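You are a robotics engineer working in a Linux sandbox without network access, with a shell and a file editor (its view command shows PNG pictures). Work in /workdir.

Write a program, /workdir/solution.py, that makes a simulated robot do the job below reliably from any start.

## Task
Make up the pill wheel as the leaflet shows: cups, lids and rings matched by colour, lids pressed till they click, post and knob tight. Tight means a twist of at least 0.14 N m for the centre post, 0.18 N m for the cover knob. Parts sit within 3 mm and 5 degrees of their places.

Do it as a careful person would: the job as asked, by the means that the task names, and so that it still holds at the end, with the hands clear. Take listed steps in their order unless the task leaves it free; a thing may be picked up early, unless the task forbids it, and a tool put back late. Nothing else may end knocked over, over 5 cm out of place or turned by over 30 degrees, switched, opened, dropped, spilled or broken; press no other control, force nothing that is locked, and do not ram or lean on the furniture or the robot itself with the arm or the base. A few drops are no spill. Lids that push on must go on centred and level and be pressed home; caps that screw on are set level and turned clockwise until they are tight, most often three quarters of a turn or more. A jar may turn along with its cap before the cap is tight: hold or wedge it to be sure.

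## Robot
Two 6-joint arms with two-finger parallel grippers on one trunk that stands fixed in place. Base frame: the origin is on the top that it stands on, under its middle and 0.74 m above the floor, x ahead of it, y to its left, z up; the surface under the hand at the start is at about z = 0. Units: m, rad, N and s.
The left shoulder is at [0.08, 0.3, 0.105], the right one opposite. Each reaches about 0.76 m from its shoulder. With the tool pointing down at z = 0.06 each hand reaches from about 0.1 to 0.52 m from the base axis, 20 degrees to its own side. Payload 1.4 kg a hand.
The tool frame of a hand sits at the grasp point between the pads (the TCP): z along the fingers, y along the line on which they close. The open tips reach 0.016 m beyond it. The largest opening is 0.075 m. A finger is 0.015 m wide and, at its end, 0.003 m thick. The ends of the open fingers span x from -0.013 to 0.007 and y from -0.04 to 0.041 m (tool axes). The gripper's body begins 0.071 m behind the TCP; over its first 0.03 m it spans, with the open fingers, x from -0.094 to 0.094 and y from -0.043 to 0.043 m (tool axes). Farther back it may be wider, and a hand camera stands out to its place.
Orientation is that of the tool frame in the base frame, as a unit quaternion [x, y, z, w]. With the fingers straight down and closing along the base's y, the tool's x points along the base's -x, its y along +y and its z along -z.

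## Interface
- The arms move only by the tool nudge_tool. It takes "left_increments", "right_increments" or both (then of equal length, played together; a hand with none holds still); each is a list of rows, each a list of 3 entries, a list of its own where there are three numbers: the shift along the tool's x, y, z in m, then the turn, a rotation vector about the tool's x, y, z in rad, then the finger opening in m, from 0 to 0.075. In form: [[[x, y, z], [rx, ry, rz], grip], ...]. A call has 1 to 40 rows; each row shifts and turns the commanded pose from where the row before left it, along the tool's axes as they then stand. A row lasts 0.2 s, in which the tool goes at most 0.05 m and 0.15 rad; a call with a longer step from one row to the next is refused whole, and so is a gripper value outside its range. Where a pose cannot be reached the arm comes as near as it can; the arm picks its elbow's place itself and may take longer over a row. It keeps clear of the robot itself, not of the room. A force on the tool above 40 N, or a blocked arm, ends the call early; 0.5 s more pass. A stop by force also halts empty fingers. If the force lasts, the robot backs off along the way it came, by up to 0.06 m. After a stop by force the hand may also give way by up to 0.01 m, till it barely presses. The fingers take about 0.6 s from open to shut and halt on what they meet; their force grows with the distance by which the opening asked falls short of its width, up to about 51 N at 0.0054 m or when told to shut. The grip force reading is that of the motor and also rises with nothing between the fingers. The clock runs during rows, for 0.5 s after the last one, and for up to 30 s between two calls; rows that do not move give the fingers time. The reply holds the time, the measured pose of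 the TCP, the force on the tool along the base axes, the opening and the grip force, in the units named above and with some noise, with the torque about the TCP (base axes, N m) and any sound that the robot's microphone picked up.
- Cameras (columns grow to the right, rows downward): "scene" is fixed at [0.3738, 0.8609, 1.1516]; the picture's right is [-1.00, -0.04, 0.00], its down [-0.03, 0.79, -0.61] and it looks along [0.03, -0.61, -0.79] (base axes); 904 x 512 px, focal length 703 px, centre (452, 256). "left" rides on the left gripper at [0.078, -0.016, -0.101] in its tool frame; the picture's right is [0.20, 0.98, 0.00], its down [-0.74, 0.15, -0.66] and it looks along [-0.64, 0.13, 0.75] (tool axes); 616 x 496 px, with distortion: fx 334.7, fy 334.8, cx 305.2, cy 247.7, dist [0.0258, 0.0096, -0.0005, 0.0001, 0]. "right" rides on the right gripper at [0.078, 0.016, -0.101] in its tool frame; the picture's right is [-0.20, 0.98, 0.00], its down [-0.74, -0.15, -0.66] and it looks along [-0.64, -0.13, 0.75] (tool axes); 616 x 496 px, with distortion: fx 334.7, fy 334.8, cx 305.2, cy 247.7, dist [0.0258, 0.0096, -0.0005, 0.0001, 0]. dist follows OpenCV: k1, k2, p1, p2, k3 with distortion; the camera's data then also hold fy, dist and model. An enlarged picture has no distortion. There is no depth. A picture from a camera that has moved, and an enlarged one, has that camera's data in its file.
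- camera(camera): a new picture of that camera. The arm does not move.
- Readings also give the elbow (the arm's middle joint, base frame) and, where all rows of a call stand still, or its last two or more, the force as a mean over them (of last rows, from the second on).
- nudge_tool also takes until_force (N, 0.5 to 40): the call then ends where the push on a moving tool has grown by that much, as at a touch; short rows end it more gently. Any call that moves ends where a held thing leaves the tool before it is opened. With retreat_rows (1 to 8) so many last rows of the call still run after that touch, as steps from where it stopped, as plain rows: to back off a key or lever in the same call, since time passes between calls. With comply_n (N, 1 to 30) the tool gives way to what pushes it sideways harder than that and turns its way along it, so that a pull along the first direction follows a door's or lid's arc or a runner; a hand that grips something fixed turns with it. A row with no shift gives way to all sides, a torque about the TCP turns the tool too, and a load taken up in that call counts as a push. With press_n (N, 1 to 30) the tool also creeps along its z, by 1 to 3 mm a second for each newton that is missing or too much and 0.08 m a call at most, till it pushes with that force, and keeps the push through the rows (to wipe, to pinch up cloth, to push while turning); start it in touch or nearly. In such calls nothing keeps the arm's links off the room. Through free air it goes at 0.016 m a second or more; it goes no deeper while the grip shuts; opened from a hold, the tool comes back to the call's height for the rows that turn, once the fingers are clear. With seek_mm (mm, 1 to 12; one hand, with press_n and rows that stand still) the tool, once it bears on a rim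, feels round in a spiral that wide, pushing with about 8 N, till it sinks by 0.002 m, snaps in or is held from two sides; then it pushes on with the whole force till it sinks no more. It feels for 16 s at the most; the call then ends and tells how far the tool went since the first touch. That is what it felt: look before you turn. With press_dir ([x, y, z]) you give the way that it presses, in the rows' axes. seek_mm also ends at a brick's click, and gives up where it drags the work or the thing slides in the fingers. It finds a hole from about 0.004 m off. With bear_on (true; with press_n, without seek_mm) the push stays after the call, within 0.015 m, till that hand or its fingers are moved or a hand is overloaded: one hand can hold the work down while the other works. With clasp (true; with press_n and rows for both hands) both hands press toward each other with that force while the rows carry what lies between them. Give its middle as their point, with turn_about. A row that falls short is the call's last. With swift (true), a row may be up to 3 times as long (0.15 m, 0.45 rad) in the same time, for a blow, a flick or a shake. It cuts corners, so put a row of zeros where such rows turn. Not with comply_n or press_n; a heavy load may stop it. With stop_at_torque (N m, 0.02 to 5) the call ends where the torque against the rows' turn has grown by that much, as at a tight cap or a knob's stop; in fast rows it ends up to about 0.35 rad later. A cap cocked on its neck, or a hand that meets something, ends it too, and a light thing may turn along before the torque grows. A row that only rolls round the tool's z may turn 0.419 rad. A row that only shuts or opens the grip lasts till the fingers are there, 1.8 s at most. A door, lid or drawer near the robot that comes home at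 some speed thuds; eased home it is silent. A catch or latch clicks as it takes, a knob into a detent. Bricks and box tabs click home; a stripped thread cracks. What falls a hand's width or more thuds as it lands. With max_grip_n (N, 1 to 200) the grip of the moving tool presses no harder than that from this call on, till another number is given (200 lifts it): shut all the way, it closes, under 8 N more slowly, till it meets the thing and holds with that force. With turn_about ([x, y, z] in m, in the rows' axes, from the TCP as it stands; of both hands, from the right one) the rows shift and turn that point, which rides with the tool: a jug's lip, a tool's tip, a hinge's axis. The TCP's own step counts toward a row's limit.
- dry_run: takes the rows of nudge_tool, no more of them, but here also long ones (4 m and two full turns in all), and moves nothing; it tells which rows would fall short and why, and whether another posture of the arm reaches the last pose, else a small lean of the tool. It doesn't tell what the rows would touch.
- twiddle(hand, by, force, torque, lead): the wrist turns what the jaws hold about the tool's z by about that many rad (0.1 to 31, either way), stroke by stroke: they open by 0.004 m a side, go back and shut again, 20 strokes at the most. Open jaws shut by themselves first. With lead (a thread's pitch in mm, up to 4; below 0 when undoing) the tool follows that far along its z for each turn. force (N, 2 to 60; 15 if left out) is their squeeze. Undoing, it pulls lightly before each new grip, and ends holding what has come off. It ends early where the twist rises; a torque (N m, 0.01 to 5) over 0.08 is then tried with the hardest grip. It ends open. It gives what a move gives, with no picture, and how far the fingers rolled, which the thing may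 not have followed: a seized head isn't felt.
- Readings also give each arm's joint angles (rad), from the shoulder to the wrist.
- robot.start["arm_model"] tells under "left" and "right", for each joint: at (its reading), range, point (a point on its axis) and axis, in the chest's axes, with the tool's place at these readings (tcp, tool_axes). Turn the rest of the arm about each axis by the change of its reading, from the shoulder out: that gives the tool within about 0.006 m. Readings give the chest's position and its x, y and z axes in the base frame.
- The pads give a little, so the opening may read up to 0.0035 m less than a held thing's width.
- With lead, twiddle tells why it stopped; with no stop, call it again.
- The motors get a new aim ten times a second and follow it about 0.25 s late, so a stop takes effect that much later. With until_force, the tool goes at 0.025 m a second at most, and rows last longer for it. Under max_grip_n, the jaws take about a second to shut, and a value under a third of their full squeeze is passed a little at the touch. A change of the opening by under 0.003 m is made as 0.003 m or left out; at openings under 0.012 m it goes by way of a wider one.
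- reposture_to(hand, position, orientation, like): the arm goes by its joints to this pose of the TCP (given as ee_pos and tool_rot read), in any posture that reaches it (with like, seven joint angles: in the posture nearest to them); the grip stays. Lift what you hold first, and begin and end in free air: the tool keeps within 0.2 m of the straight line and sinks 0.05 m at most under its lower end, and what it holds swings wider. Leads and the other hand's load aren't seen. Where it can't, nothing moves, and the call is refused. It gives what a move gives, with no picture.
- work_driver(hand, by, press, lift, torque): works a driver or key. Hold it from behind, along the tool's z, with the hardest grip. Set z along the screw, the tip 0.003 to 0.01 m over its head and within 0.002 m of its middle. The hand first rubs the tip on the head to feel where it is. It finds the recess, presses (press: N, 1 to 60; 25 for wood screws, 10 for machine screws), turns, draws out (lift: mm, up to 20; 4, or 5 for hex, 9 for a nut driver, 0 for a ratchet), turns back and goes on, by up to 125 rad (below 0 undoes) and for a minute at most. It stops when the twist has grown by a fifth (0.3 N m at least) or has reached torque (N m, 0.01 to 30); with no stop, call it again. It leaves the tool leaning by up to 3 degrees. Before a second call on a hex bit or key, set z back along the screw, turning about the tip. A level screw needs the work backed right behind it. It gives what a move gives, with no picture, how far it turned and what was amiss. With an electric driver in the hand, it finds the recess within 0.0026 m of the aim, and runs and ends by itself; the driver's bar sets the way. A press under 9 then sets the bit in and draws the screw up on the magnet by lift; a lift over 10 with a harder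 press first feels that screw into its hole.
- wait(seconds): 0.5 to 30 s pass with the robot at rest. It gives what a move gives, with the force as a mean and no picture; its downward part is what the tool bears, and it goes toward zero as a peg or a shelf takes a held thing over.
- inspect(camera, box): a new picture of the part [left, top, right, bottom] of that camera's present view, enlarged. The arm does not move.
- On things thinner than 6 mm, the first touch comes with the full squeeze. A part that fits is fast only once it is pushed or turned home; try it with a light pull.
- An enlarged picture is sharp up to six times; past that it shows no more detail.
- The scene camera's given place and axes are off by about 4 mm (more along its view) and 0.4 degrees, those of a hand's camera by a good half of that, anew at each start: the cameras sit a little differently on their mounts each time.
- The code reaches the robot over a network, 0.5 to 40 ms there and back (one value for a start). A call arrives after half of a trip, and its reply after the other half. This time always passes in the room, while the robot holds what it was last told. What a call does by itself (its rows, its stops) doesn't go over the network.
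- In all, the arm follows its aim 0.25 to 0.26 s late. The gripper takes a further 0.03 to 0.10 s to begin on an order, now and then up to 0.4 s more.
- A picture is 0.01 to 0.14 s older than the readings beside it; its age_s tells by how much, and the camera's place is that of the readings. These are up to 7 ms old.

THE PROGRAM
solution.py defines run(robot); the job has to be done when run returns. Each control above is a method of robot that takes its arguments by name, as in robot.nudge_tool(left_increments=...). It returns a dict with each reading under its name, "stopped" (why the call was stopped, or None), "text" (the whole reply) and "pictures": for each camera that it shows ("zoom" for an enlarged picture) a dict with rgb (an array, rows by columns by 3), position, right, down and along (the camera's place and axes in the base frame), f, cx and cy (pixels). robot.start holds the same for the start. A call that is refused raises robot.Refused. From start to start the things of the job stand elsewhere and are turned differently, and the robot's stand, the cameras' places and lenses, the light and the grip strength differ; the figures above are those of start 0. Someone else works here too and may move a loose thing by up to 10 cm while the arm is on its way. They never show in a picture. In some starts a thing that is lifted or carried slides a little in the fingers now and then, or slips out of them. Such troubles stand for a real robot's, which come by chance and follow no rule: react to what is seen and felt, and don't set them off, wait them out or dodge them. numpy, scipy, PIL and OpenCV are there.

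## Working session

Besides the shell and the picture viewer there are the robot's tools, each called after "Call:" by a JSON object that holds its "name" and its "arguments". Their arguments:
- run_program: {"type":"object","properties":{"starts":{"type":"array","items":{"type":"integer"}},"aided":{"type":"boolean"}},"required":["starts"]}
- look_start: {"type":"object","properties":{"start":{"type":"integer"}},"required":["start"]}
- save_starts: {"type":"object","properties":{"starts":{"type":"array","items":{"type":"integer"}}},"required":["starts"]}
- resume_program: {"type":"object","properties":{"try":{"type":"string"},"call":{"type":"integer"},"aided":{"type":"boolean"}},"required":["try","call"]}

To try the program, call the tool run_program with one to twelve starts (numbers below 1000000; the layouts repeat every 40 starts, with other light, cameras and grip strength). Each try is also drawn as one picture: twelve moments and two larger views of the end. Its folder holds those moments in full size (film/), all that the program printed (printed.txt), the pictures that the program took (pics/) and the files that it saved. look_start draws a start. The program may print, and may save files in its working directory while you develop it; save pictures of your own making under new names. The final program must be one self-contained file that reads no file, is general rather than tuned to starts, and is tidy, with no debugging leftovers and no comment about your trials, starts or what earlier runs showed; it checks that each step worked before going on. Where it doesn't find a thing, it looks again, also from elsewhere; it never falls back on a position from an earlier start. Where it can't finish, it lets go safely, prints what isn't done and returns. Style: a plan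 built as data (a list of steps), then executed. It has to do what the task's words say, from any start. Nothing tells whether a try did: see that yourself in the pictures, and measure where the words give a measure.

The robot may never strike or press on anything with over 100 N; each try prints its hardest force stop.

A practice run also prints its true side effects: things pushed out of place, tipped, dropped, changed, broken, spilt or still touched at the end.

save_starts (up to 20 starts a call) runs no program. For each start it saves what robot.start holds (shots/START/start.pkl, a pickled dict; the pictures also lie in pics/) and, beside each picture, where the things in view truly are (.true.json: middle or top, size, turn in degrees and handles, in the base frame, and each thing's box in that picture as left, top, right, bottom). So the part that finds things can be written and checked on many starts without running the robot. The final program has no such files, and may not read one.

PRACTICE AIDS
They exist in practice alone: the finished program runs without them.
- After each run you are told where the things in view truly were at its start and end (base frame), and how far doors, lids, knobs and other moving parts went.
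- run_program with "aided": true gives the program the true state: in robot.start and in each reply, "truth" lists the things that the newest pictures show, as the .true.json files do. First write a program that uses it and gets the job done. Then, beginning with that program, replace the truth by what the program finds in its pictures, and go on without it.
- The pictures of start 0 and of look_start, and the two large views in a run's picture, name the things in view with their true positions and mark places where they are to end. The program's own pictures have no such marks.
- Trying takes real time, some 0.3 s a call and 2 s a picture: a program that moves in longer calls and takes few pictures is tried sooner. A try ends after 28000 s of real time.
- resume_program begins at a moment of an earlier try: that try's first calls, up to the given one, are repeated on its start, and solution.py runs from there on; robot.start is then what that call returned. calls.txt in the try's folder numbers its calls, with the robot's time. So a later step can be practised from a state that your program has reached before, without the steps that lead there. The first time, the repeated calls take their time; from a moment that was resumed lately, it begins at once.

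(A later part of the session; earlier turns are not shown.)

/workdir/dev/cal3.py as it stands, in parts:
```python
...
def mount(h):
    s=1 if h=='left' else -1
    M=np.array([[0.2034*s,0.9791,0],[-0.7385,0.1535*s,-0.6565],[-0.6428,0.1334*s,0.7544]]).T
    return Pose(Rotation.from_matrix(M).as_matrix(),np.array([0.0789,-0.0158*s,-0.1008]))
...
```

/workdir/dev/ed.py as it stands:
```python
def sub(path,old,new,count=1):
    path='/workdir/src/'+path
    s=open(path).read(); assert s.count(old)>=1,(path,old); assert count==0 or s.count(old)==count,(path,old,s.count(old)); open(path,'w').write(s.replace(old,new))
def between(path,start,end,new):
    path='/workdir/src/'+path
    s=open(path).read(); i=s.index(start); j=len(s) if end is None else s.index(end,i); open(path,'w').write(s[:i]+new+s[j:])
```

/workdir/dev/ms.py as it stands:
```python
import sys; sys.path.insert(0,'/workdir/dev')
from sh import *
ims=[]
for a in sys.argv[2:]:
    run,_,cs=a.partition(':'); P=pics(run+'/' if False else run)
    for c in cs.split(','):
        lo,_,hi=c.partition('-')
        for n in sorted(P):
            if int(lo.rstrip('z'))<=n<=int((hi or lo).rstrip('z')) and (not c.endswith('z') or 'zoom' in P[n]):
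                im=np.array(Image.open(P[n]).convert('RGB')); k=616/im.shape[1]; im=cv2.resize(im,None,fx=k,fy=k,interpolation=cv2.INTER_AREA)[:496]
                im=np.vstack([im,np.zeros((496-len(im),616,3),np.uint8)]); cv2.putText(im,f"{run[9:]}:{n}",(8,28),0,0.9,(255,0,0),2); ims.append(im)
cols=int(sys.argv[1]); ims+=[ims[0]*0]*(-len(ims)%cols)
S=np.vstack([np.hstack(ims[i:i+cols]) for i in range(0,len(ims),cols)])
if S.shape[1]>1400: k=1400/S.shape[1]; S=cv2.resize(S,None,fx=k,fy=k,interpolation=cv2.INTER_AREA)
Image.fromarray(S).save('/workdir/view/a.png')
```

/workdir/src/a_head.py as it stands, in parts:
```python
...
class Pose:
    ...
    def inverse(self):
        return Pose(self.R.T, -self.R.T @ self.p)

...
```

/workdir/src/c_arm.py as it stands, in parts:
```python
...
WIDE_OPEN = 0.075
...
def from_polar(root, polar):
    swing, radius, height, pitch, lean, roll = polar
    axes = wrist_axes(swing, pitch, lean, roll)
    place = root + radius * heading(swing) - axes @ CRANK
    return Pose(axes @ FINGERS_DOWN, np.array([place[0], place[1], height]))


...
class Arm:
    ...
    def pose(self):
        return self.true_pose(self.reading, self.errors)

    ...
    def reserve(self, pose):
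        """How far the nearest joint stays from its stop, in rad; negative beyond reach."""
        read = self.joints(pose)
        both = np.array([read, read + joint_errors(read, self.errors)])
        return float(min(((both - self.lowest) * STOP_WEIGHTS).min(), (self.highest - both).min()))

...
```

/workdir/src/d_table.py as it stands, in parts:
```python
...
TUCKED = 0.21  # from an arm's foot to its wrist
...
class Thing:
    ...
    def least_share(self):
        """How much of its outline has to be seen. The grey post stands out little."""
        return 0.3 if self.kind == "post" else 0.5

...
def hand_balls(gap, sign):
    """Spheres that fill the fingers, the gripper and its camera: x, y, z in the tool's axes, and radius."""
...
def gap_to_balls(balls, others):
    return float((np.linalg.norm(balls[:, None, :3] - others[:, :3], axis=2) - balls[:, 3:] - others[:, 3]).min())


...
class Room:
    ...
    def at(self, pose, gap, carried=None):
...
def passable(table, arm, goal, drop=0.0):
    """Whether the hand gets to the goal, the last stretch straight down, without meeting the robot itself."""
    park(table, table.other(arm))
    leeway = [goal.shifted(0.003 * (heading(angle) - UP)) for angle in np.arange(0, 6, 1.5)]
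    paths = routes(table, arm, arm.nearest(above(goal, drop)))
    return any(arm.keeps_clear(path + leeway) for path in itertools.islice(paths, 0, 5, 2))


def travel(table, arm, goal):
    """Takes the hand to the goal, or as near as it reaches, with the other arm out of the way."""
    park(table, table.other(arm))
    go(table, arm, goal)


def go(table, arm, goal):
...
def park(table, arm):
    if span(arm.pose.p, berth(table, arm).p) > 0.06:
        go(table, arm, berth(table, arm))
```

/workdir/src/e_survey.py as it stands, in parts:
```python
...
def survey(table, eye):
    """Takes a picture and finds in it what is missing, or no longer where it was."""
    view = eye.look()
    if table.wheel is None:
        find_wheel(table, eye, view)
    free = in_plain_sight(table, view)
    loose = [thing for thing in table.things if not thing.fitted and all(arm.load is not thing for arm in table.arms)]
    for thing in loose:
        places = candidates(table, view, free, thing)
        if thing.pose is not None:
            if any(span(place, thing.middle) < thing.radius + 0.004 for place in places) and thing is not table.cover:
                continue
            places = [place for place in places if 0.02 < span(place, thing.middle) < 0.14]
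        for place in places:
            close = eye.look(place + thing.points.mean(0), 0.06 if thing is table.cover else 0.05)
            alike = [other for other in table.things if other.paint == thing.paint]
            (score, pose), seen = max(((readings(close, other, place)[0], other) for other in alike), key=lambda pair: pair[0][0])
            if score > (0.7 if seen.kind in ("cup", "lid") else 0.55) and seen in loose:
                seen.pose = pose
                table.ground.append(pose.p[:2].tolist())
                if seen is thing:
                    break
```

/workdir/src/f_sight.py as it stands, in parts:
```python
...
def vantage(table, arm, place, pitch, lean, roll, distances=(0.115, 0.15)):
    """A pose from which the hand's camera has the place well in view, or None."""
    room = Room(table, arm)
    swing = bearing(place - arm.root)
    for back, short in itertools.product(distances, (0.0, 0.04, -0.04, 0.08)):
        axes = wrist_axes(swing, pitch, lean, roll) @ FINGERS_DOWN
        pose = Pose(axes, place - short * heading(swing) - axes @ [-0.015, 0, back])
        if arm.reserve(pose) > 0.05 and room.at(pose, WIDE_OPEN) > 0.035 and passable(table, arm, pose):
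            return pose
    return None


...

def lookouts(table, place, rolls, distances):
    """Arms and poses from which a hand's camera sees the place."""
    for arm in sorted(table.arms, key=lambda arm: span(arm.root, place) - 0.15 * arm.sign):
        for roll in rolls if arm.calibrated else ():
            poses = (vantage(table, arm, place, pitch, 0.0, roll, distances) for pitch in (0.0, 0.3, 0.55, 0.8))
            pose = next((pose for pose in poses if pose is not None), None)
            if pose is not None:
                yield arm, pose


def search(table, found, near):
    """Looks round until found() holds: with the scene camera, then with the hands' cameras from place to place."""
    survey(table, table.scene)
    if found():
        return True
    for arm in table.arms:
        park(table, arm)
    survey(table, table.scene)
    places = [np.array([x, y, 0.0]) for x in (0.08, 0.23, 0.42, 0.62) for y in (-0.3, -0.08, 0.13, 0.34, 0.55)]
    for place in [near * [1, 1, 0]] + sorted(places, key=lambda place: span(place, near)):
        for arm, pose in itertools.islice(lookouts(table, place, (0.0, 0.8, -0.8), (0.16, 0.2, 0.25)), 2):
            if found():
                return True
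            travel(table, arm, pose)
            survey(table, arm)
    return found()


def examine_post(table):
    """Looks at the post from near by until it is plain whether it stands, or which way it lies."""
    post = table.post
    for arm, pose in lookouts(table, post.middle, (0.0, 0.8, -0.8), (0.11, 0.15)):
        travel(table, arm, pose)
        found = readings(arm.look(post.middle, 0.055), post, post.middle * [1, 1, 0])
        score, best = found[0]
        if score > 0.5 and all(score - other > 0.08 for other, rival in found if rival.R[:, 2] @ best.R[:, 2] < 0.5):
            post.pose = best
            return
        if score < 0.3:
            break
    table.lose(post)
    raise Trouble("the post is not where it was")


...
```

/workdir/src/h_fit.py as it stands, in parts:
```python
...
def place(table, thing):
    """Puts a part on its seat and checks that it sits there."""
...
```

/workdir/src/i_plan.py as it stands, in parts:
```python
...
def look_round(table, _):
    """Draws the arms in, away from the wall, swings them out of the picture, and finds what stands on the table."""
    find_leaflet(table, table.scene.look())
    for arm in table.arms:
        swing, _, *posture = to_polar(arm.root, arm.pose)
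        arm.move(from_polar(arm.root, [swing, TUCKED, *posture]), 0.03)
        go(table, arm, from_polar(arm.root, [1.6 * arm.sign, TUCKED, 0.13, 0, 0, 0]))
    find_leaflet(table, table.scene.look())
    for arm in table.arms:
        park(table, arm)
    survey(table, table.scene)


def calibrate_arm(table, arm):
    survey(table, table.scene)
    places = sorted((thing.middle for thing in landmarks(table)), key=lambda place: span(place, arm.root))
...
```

```bash
cd /workdir && python - <<'E'
import sys; sys.path.insert(0,'dev')
from ed import *
sub('e_survey.py','else 0.55) and seen in loose','else 0.52) and seen in loose')
sub('d_table.py','return 0.3 if self.kind == "post"','return 0.35 if self.kind == "post"')
sub('f_sight.py','''        if arm.reserve(pose) > 0.05 and room.at(pose, WIDE_OPEN) > 0.035 and passable(table, arm, pose):
''','''        sight = np.linspace([*arm.mount.p, 0.0], [*(pose.inverse() @ place), 0.02], 24)[6:]
        unhidden = not arm.calibrated or gap_to_balls(sight, hand_balls(WIDE_OPEN, arm.sign)) > 0
        if unhidden and arm.reserve(pose) > 0.05 and room.at(pose, WIDE_OPEN) > 0.035 and passable(table, arm, pose):
''')
sub('f_sight.py','''            if pose is not None:
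                yield arm, pose
''','''            if pose is not None:
                arm.gap = WIDE_OPEN
                travel(table, arm, pose)
                yield arm
''')
sub('f_sight.py','''"""Arms and poses from which a hand's camera sees the place."""''','''"""Takes a hand to one pose after another from which its camera sees the place."""''')
sub('f_sight.py','''        for arm, pose in itertools.islice(lookouts(table, place, (0.0, 0.8, -0.8), (0.16, 0.2, 0.25)), 2):
            if found():
                return True
            travel(table, arm, pose)
            survey(table, arm)
    return found()
''','''        for arm in itertools.islice(lookouts(table, place, (0.16, 0.2, 0.25)), 2):
            survey(table, arm)
            if found():
                return True
    return False
''')
sub('f_sight.py','''    for arm, pose in lookouts(table, post.middle, (0.0, 0.8, -0.8), (0.11, 0.15)):
        travel(table, arm, pose)
''','''    for arm in lookouts(table, post.middle, (0.11, 0.15)):
''')
sub('f_sight.py','def lookouts(table, place, rolls, distances)','def lookouts(table, place, distances)')
sub('f_sight.py','for roll in rolls if arm.calibrated','for roll in (0.0, 0.8, -0.8) if arm.calibrated')
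E
grep -v "^       " runs/041_start3030/trace.txt | cut -c1-200 | sed -n '1,60p'; grep "^       " runs/041_start3030/trace.txt | head -17
```

```text
[   0    0.0s] look_round None
[  39   20.5s]   -> wheel None ([0.303, 0.326, 0.013], -180.0) leaflet (array([522.6 , 146.75,   0.  ]), 180)
[  53   20.5s] calibrate left [0.16 0.45 0.01]
[  58   35.4s]    -> scatter 0.33 5
[  62   37.8s]    -> scatter 0.28 3
[  66   44.2s]    -> scatter 0.29 3
[  71   58.2s]    -> scatter 0.26 4
[  75   64.2s]    -> scatter 0.33 4
[  79   66.5s]    -> scatter 0.39 4
[  83   69.0s]    -> scatter 0.41 4
[  87   76.7s]    -> scatter 0.40 4
[  87   76.7s]   -> [ -2.56  -1.25   0.43  -7.    58.69 -13.73  -3.41   7.56  -1.01  -7.58  -0.91  11.41   3.09  -4.8   -8.22  -0.38] [ 0.33 -2.38  2.11]
[ 102   76.7s] calibrate right [0.16 0.28 0.01]
[ 110   93.8s]    -> scatter 0.11 9
[ 114   96.6s]    -> scatter 0.14 9
calibrate the right arm: the right arm could not be calibrated
[ 114   96.6s] recover
[ 115   97.8s]  find_all None
[ 115   97.8s]   search [0.35 0.15 0.  ]
[ 130   97.8s]    MOVED dolly peg [0.174, -0.931, 0.008] [0.174, -0.991, 0.008] -94.0 -89.0 90
[ 131  109.5s]    MOVED dolly peg [0.174, -0.991, 0.008] [0.174, -0.931, 0.008] -89.0 -94.0 90
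[ 175  137.2s]    -> missing []
[ 176  137.2s] calibrate right [0.29 0.08 0.01]
[ 183  155.1s]    -> scatter 0.81 12
[ 187  157.4s]    -> scatter 0.93 4
[ 191  160.0s]    -> scatter 1.03 5
[ 195  162.5s]    -> scatter 0.88 4
[ 199  166.4s]    -> scatter 0.73 11
[ 203  170.5s]    -> scatter 0.90 12
[ 207  173.2s]    -> scatter 0.73 10
[ 211  175.6s]    -> scatter 0.69 12
[ 215  178.1s]    -> scatter 0.75 11
[ 219  181.6s]    -> scatter 0.74 12
[ 219  181.6s]   -> [ 13.93 -20.67  11.8   11.18 -49.1   34.25   2.8   13.58   9.23 -33.39  20.55   2.3   11.75  -5.57 -10.61   5.05] [ 0.24  0.69 -4.85]
[ 219  181.6s] find_all None
[ 219  181.6s]  search [0.35 0.15 0.  ]
[ 220  181.6s]   -> missing []
[ 220  181.6s] place post
[ 221  181.6s]  examine_post
[ 227  197.9s]    -> post: off [ 1.94 15.87 -0.39] tilt 90/90 126.34318699792473 126.0
[ 228  197.9s]  take left post (5.3467 0.1500 0.0000)
[ 231  200.3s]     -> pin post shift [-0.88 -1.17  0.14] share 0.75 hollow 0.75
[ 236  205.1s]     -> lower gap 10 res 0.43 [[1,-1,-2],[0,0,1],[1,-1,2],[0,0,0],[1,0,1]]
[ 239  208.7s]    -> post: off [ 1.   14.66 -0.26] tilt 90/90 open 0.025 seen [ 0.15  0.67 -0.34]
[ 239  208.7s]  set_down left P[-21.    0.   12.6]t90
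[ 249  220.9s]  examine_post
[ 253  222.7s]    -> post: off [-8.13 -7.2  -0.4 ] tilt 90/90 179.32742228352407 126.0
[ 254  222.7s]  take left post (6.2714 0.7800 0.0000)
[ 257  225.8s]     -> pin post shift [-0.41  1.43  0.32] share 0.64 hollow 0.78
[ 262  230.5s]     -> lower gap 10 res 0.76 [[1,1,2],[0,2,0],[2,-1,0],[-1,-1,0],[0,0,0]]
[ 265  233.9s]    -> post: off [-8.55 -6.19 -0.08] tilt 90/90 open 0.0248 seen [1.07 0.54 0.31]
[ 265  233.9s]  set_down left P[0. 0. 0.]t0
[ 273  247.5s]  examine_post
[ 277  253.7s]    -> post: off [28.97 -3.67 21.18] tilt 0/90 152.11527805302555 126.0
[ 278  253.7s]  take left post (4.8311 0.0000 0.0000)
[ 281  256.8s]     -> pin post shift [-1.43 -0.23 -0.15] share 0.69 hollow 0.67
[ 288  263.4s]     -> lower gap 10 res 0.24 [[-1,-1,1],[0,0,-1],[1,-1,2],[0,0,-2],[0,1,-2],[1,1,-2],[1,0,-1]]
[ 291  266.8s]    -> post: off [27.55 -3.9  21.03] tilt 0/90 open 0.0248 seen [ 1.46  0.29 -2.86]
[ 291  266.8s]  set_on post
[ 308  282.1s]     -> touch post [0.  4.5] at [-0.83  4.41  8.95]
       post: None truth [0.456, 0.204, 0.013]
       red cup: off [-5.31 14.51 -0.87] tilt 0/0
       orange cup: off [-4.49 12.51 -0.77] tilt 0/0
       yellow cup: off [-5.76 13.79 -0.86] tilt 0/0
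       green cup: off [-5.2  11.68 -0.64] tilt 0/0
       blue cup: off [-3.45 13.89 -0.96] tilt 0/0
       purple cup: off [-6.07 15.26 -0.15] tilt 0/0
       pink cup: off [-4.95 13.57 -0.84] tilt 0/0
       red lid: None truth [0.212, -0.045, 0.006]
       orange lid: None truth [0.441, 0.102, 0.006]
       yellow lid: off [-3.61 17.23 -0.8 ] tilt 0/0
       green lid: None truth [0.322, 0.02, 0.006]
       blue lid: None truth None
       purple lid: off [-2.24 15.68 -0.6 ] tilt 0/0
       pink lid: None truth [0.36, 0.102, 0.006]
       cover: off [-7.58 16.68 -0.8 ] tilt 0/0
       knob: None truth [0.448, 0.034, 0.009]
```

```bash
cd /workdir && sed -n '1,18p' runs/041_start3030/calls.txt | awk '{printf "%s:%s ",$1,substr($4,1,3)}'; python dev/ms.py 2 041_start3030:1-15
```

```text
1:cam 2:nud 3:dry 4:nud 5:nud 6:dry 7:nud 8:cam 9:dry 10:nud 11:dry 12:nud 13:cam 14:ins 15:ins 16:ins 17:ins 18:ins 
```

View /workdir/view/a.png

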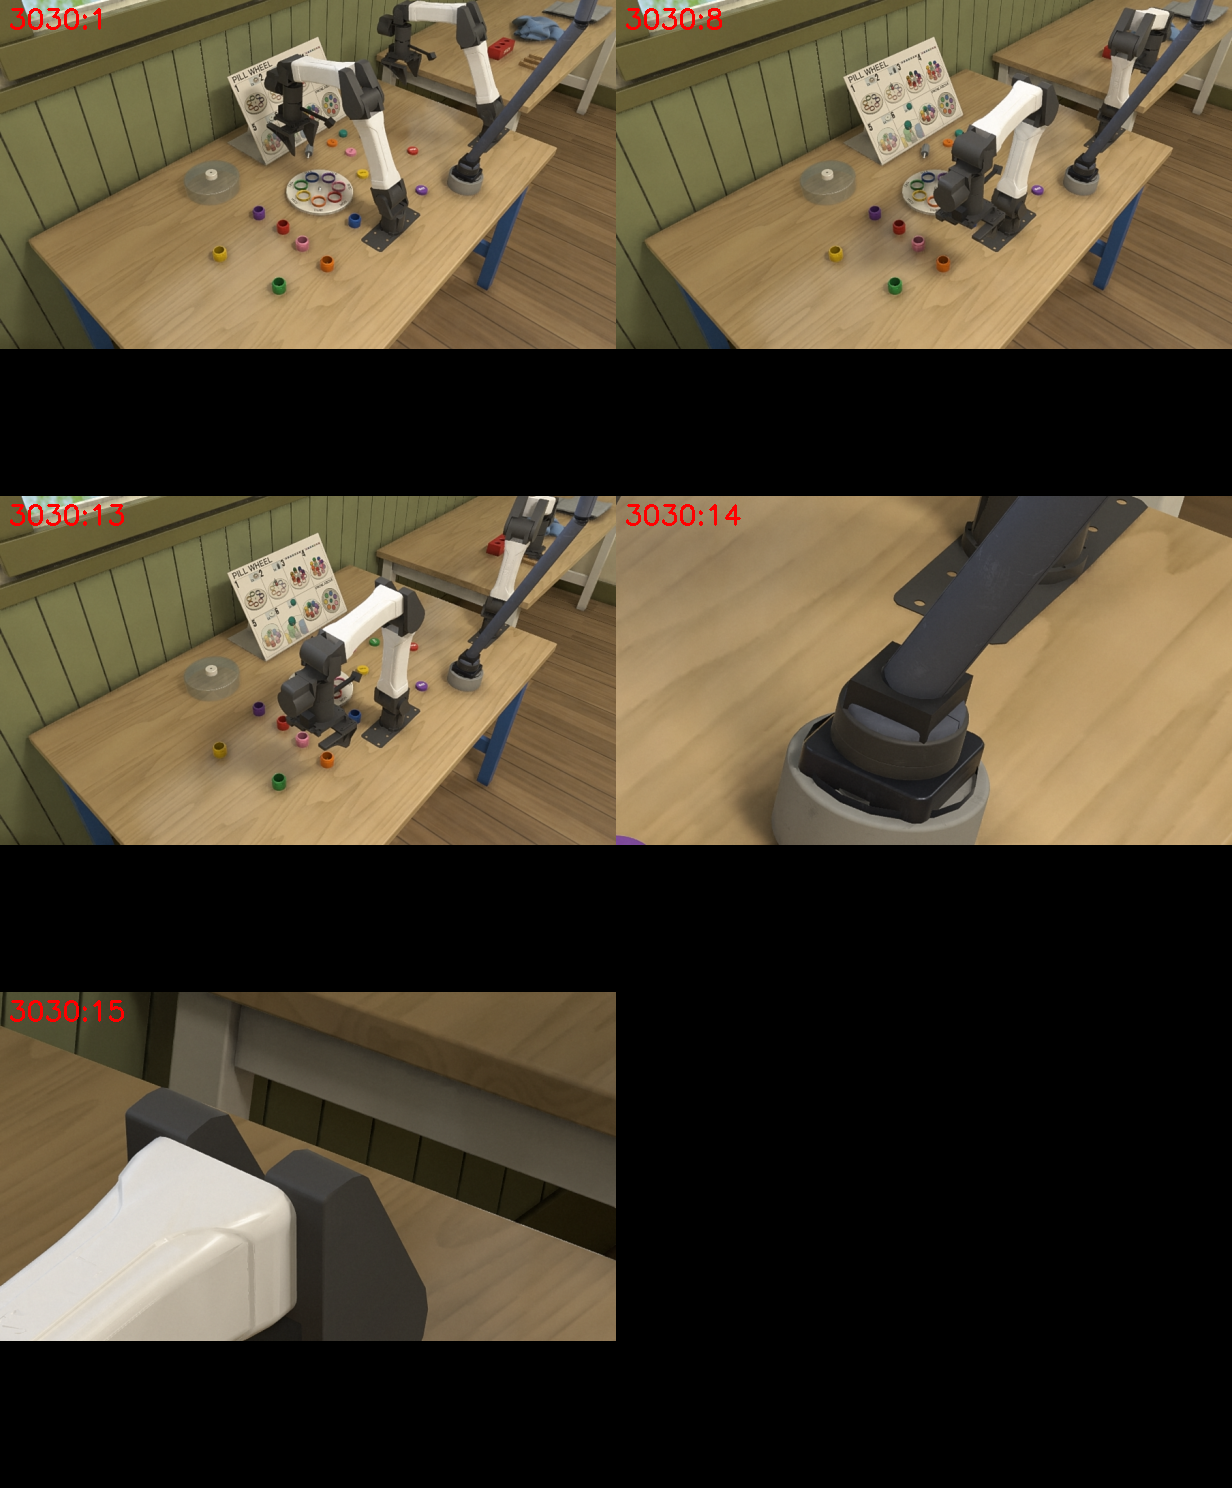

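```bash
cd /workdir && python - <<'E'
import sys; sys.path.insert(0,'dev')
from ed import *
sub('i_plan.py','''        park(table, arm)
    survey(table, table.scene)

''','''        park(table, arm)
    survey(table, table.scene)
    if table.wheel is None:
        go(table, table.left, from_polar(table.left.root, [0.0, TUCKED, 0.13, 0, 0, 0]))

''')
E
grep -A22 "place cover" runs/041_start3039/trace.txt | cut -c1-200 | head -40; grep -A12 "calibrate left" runs/041_start3039/trace.txt | grep -- "-> \["; grep -h -A2 "take left cover" runs/039_*/trace.txt runs/035*/trace.txt | grep -A2 "cover (\S* \(0.[89]\|1\.\)" | cut -c15-170; cat dev/x_screw.py; ls runs/041_start3039 | tr '\n' ' '
```

```text
[1325 1421.6s] place cover
[1327 1421.6s]  take left cover (-0.3563 1.2500 0.0090)
[1330 1426.1s]     -> pin cover shift [1.87 3.05 2.65] share 0.73 hollow 0.99
[1332 1429.1s]     -> lower gap 10 res 0.14 [[-3,1,-1],[1,0,0]]
put the cover on: the fingers missed the cover
[1333 1432.2s] recover
[1335 1434.6s]  find_all None
[1335 1434.6s]   search [0.75 0.05 0.  ]
[1337 1434.6s]    -> missing []
[1337 1434.6s] place cover
[1339 1434.6s]  take left cover (-0.3551 1.2200 0.0070)
[1342 1437.6s]     -> pin cover shift [20.45 -2.15  2.86] share 0.58 hollow 1.27
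put the cover on: the cover has to be taken another way
[1342 1437.6s] recover
[1343 1439.2s] place cover
put the cover on: no hand can take the cover
[1344 1439.2s] recover
[1344 1439.2s] place cover
put the cover on: no hand can take the cover
[1345 1439.2s] recover
[1345 1439.2s] place cover
put the cover on: no hand can take the cover
Not done: put the cover on, set the knob on, screw the knob tight
cpu 110 calls 1348 time 1450.2
[  73   60.5s]   -> [ 10.21  -1.29 -22.1    0.24 -37.63  44.37  -5.99   4.46  -3.93  20.62  -1.64   7.93   8.02  -1.21  -6.78  -0.89] [-1.57 -0.8   1.49]
  take left cover (-0.3261 1.0700 0.0000)
     -> pin cover shift [-1.51  1.18  2.12] share 0.84 hollow 0.99
     -> lower gap 10 res 0.18 [[3,-2,1],[-1,0,-1],[3,1,2],[-3,0,-1],[-1,0,-1],[3,0,0]]

  take left cover (5.9087 1.0700 0.0000)
     -> pin cover shift [-1.24 17.83  4.67] share 0.78 hollow 0.99
     -> lower gap 10 res 0.17 [[1,3,-1],[0,-1,0],[2,-1,1],[0,0,0]]

  take left cover (-0.1668 1.2200 0.0070)
     -> pin cover shift [19.04 -3.75  4.74] share 0.50 hollow 0.99
on: the cover is not where it was

  take left cover (-0.1671 1.2200 0.0070)
     -> pin cover shift [-5.77 -0.81  7.14] share 0.69 hollow 0.99
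     -> lower gap 10 res 0.10 [[-3,0,-1]]

  take left cover (-0.2721 1.0700 0.0000)
     -> pin cover shift [1.24 3.78 1.03] share 0.82 hollow 0.99
     -> lower gap 10 res 0.17 [[0,0,0],[-1,-1,0]]

  take left cover (-0.2410 0.9800 0.0000)
     -> pin cover shift [0.05 3.27 1.29] share 0.89 hollow 0.98
     -> lower gap 10 res 0.18 [[1,0,1],[0,-1,-1]]

  take left cover (-0.2701 0.8900 0.0000)
     -> pin cover shift [0.47 1.78 3.11] share 0.90 hollow 0.98
     -> lower gap 10 res 0.16 [[1,1,0],[-2,0,-1],[1,0,-2],[-1,-1,-3],[-3,0,-1]]

  take left cover (-0.3518 1.1900 0.0040)
     -> pin cover shift [-1.4   6.09  1.6 ] share 0.81 hollow 0.99
     -> lower gap 10 res 0.17 [[0,-2,0],[0,-1,0]]

  take left cover (-0.3870 1.2200 0.0070)
     -> pin cover shift [-0.7   0.92  1.43] share 0.75 hollow 0.99
     -> lower gap 10 res 0.17 [[2,0,-1],[-7,0,-2],[-5,0,-1],[5,1,1],[0,-1,0],[-2,1,0]]

  take left cover (-0.1040 1.0100 0.0000)
     -> pin cover shift [-0.87  5.23 -0.42] share 0.87 hollow 0.93
     -> lower gap 10 res 0.17 [[2,0,1],[-1,-1,-1]]

  take left cover (-0.1987 1.0700 0.0000)
     -> pin cover shift [-5.24  0.16  3.89] share 0.80 hollow 0.99
     -> lower gap 10 res 0.18 [[1,0,-2],[-3,0,-3],[-3,0,-3],[2,0,3],[6,-1,3],[-1,0,0]]

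  take left cover (-0.2362 1.1900 0.0040)
     -> pin cover shift [ 7.34  0.12 -0.31] share 0.72 hollow 0.99
     -> lower gap 10 res 0.08 [[1,0,-3],[-6,0,-2],[-5,0,-2],[1,0,1]]

  take left cover (-0.3191 1.0400 0.0000)
     -> pin cover shift [-6.13  5.59  2.31] share 0.84 hollow 0.99
     -> lower gap 10 res 0.20 [[2,2,0],[-4,0,-2],[-2,0,-1],[6,0,3],[0,-1,-1]]

  take left cover (-0.0987 0.8600 0.0000)
     -> pin cover shift [-0.72  5.32  3.91] share 0.89 hollow 0.92
     -> lower gap 10 res 0.15 [[-1,2,2],[-1,-1,-2],[0,-1,-1]]

  take left cover (-0.2807 1.2200 0.0070)
     -> pin cover shift [-1.09 -0.11  2.  ] share 0.67 hollow 0.99
     -> lower gap 10 res 0.17 [[-1,0,-1]]

  take left cover (-0.2467 1.2200 0.0070)
     -> pin cover shift [3.11 2.92 1.29] share 0.78 hollow 0.99
     -> lower gap 10 res 0.15 [[-2,-1,-1]]
_follow=Arm.follow
def _f(self,path,**o):
    z=self.pose.p[2]; r=_follow(self,path,**o)
    if 'stop_at_torque' in o:
        out=heading(bearing(T.wheel.p-self.root)); print('z %.1f -> %.1f'%((z-T.wheel.p[2])*1000,(self.pose.p[2]-T.wheel.p[2])*1000),'off %.1f'%(span(self.pose.p,T.wheel.p)*1000),'wheel %.1f'%np.degrees(bearing(T.wheel.R[:,0])),T.wheel.p[:2]*1000,'lean out %.3f side %.3f'%(self.pose.R[:,2]@out,self.pose.R[:,2]@np.cross(UP,out)),r)
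    return r
Arm.follow=_f
def run(robot):
    global T
    robot=Spy(robot); T=table=restore(robot,CK); screw_tight(table,table.post); print(height_on_axis(table,table.post))
calls.txt ck_blue_cup.txt ck_blue_lid.txt ck_green_cup.txt ck_green_lid.txt ck_orange_cup.txt ck_orange_lid.txt ck_pink_cup.txt ck_pink_lid.txt ck_post.txt ck_purple_cup.txt ck_purple_lid.txt ck_red_cup.txt ck_red_lid.txt ck_yellow_cup.txt ck_yellow_lid.txt film film.png fits.pkl pics printed.txt solution.py trace.txt 
```

```bash
cd /workdir && ls && ls dev old runs | head -120 && wc -l src/*.py && cat dev/build.sh dev/res.sh
```

```text
__pycache__
dev
old
pics
runs
shots
solution.py
src
start0
view
dev:
aid.py
an1.py
body.py
body2.py
body3.py
build.sh
cal1.py
cal2.py
cal3.py
cal3_16_left.pkl
cal3_16_right.pkl
cal3_28_left.pkl
cal3_28_right.pkl
cal3_5_left.pkl
cal3_5_right.pkl
cal3_62_left.pkl
cal3_62_right.pkl
cal_16.pkl
cal_45.pkl
cal_5.pkl
calgeo.py
col.py
crop.py
cupshape.py
e1.py
e10.py
e11.py
e12.py
e13.py
e14.py
e15.py
e2.py
e3.py
e4.py
e5.py
e6.py
e7.py
e8.py
e9.py
ed.py
explib.py
geo1.py
hand1.py
hand2.py
hub2.py
hubov.py
kin0.py
kin1.py
lay.py
layouts.pkl
leaflets.pkl
lidbias.py
m1.py
m2.py
m3.py
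m4.py
m5.py
mklay.py
mock.py
ms.py
off.py
ov.py
p1.py
p2.pkl
p2.py
p3.py
p4.py
p5.py
p6.py
p7.py
p8.py
p9.py
probe.py
prof.pkl
prof.py
prof2.py
prof3.py
prof4.py
res.sh
sh.py
sv1.py
sv2.py
sv3.py
t1.py
t_fit.py
tips.py
tips2.py
touch.py
tr.sh
trace.py
v1.py
vis0.py
x_screw.py
x_side.py

old:
src_018
src_021
src_022
src_029
src_034
src_035
src_039
src_2210

runs:
034_start10
034_start1022
034_start1023
034_start1026
034_start1047
034_start1071
034_start1074
034_start16
035_start1022
035_start1023
035_start1071
035_start2000
035_start2001
  112 src/a_head.py
  290 src/b_view.py
  213 src/c_arm.py
  274 src/d_table.py
  185 src/e_survey.py
  187 src/f_sight.py
  225 src/g_hands.py
  183 src/h_fit.py
  103 src/i_plan.py
 1772 total
#!/bin/bash
# usage: build.sh [extra dev files]
cd /workdir; cat src/*.py "$@" > solution.py; python -m py_compile solution.py
#!/bin/bash
# usage: res.sh checkpoint-file dev-file...
cd /workdir; ck=$1; shift; (cat src/*.py dev/aid.py; echo "CK=$(cat $ck)"; cat "$@") > solution.py; python -m py_compile solution.py
```

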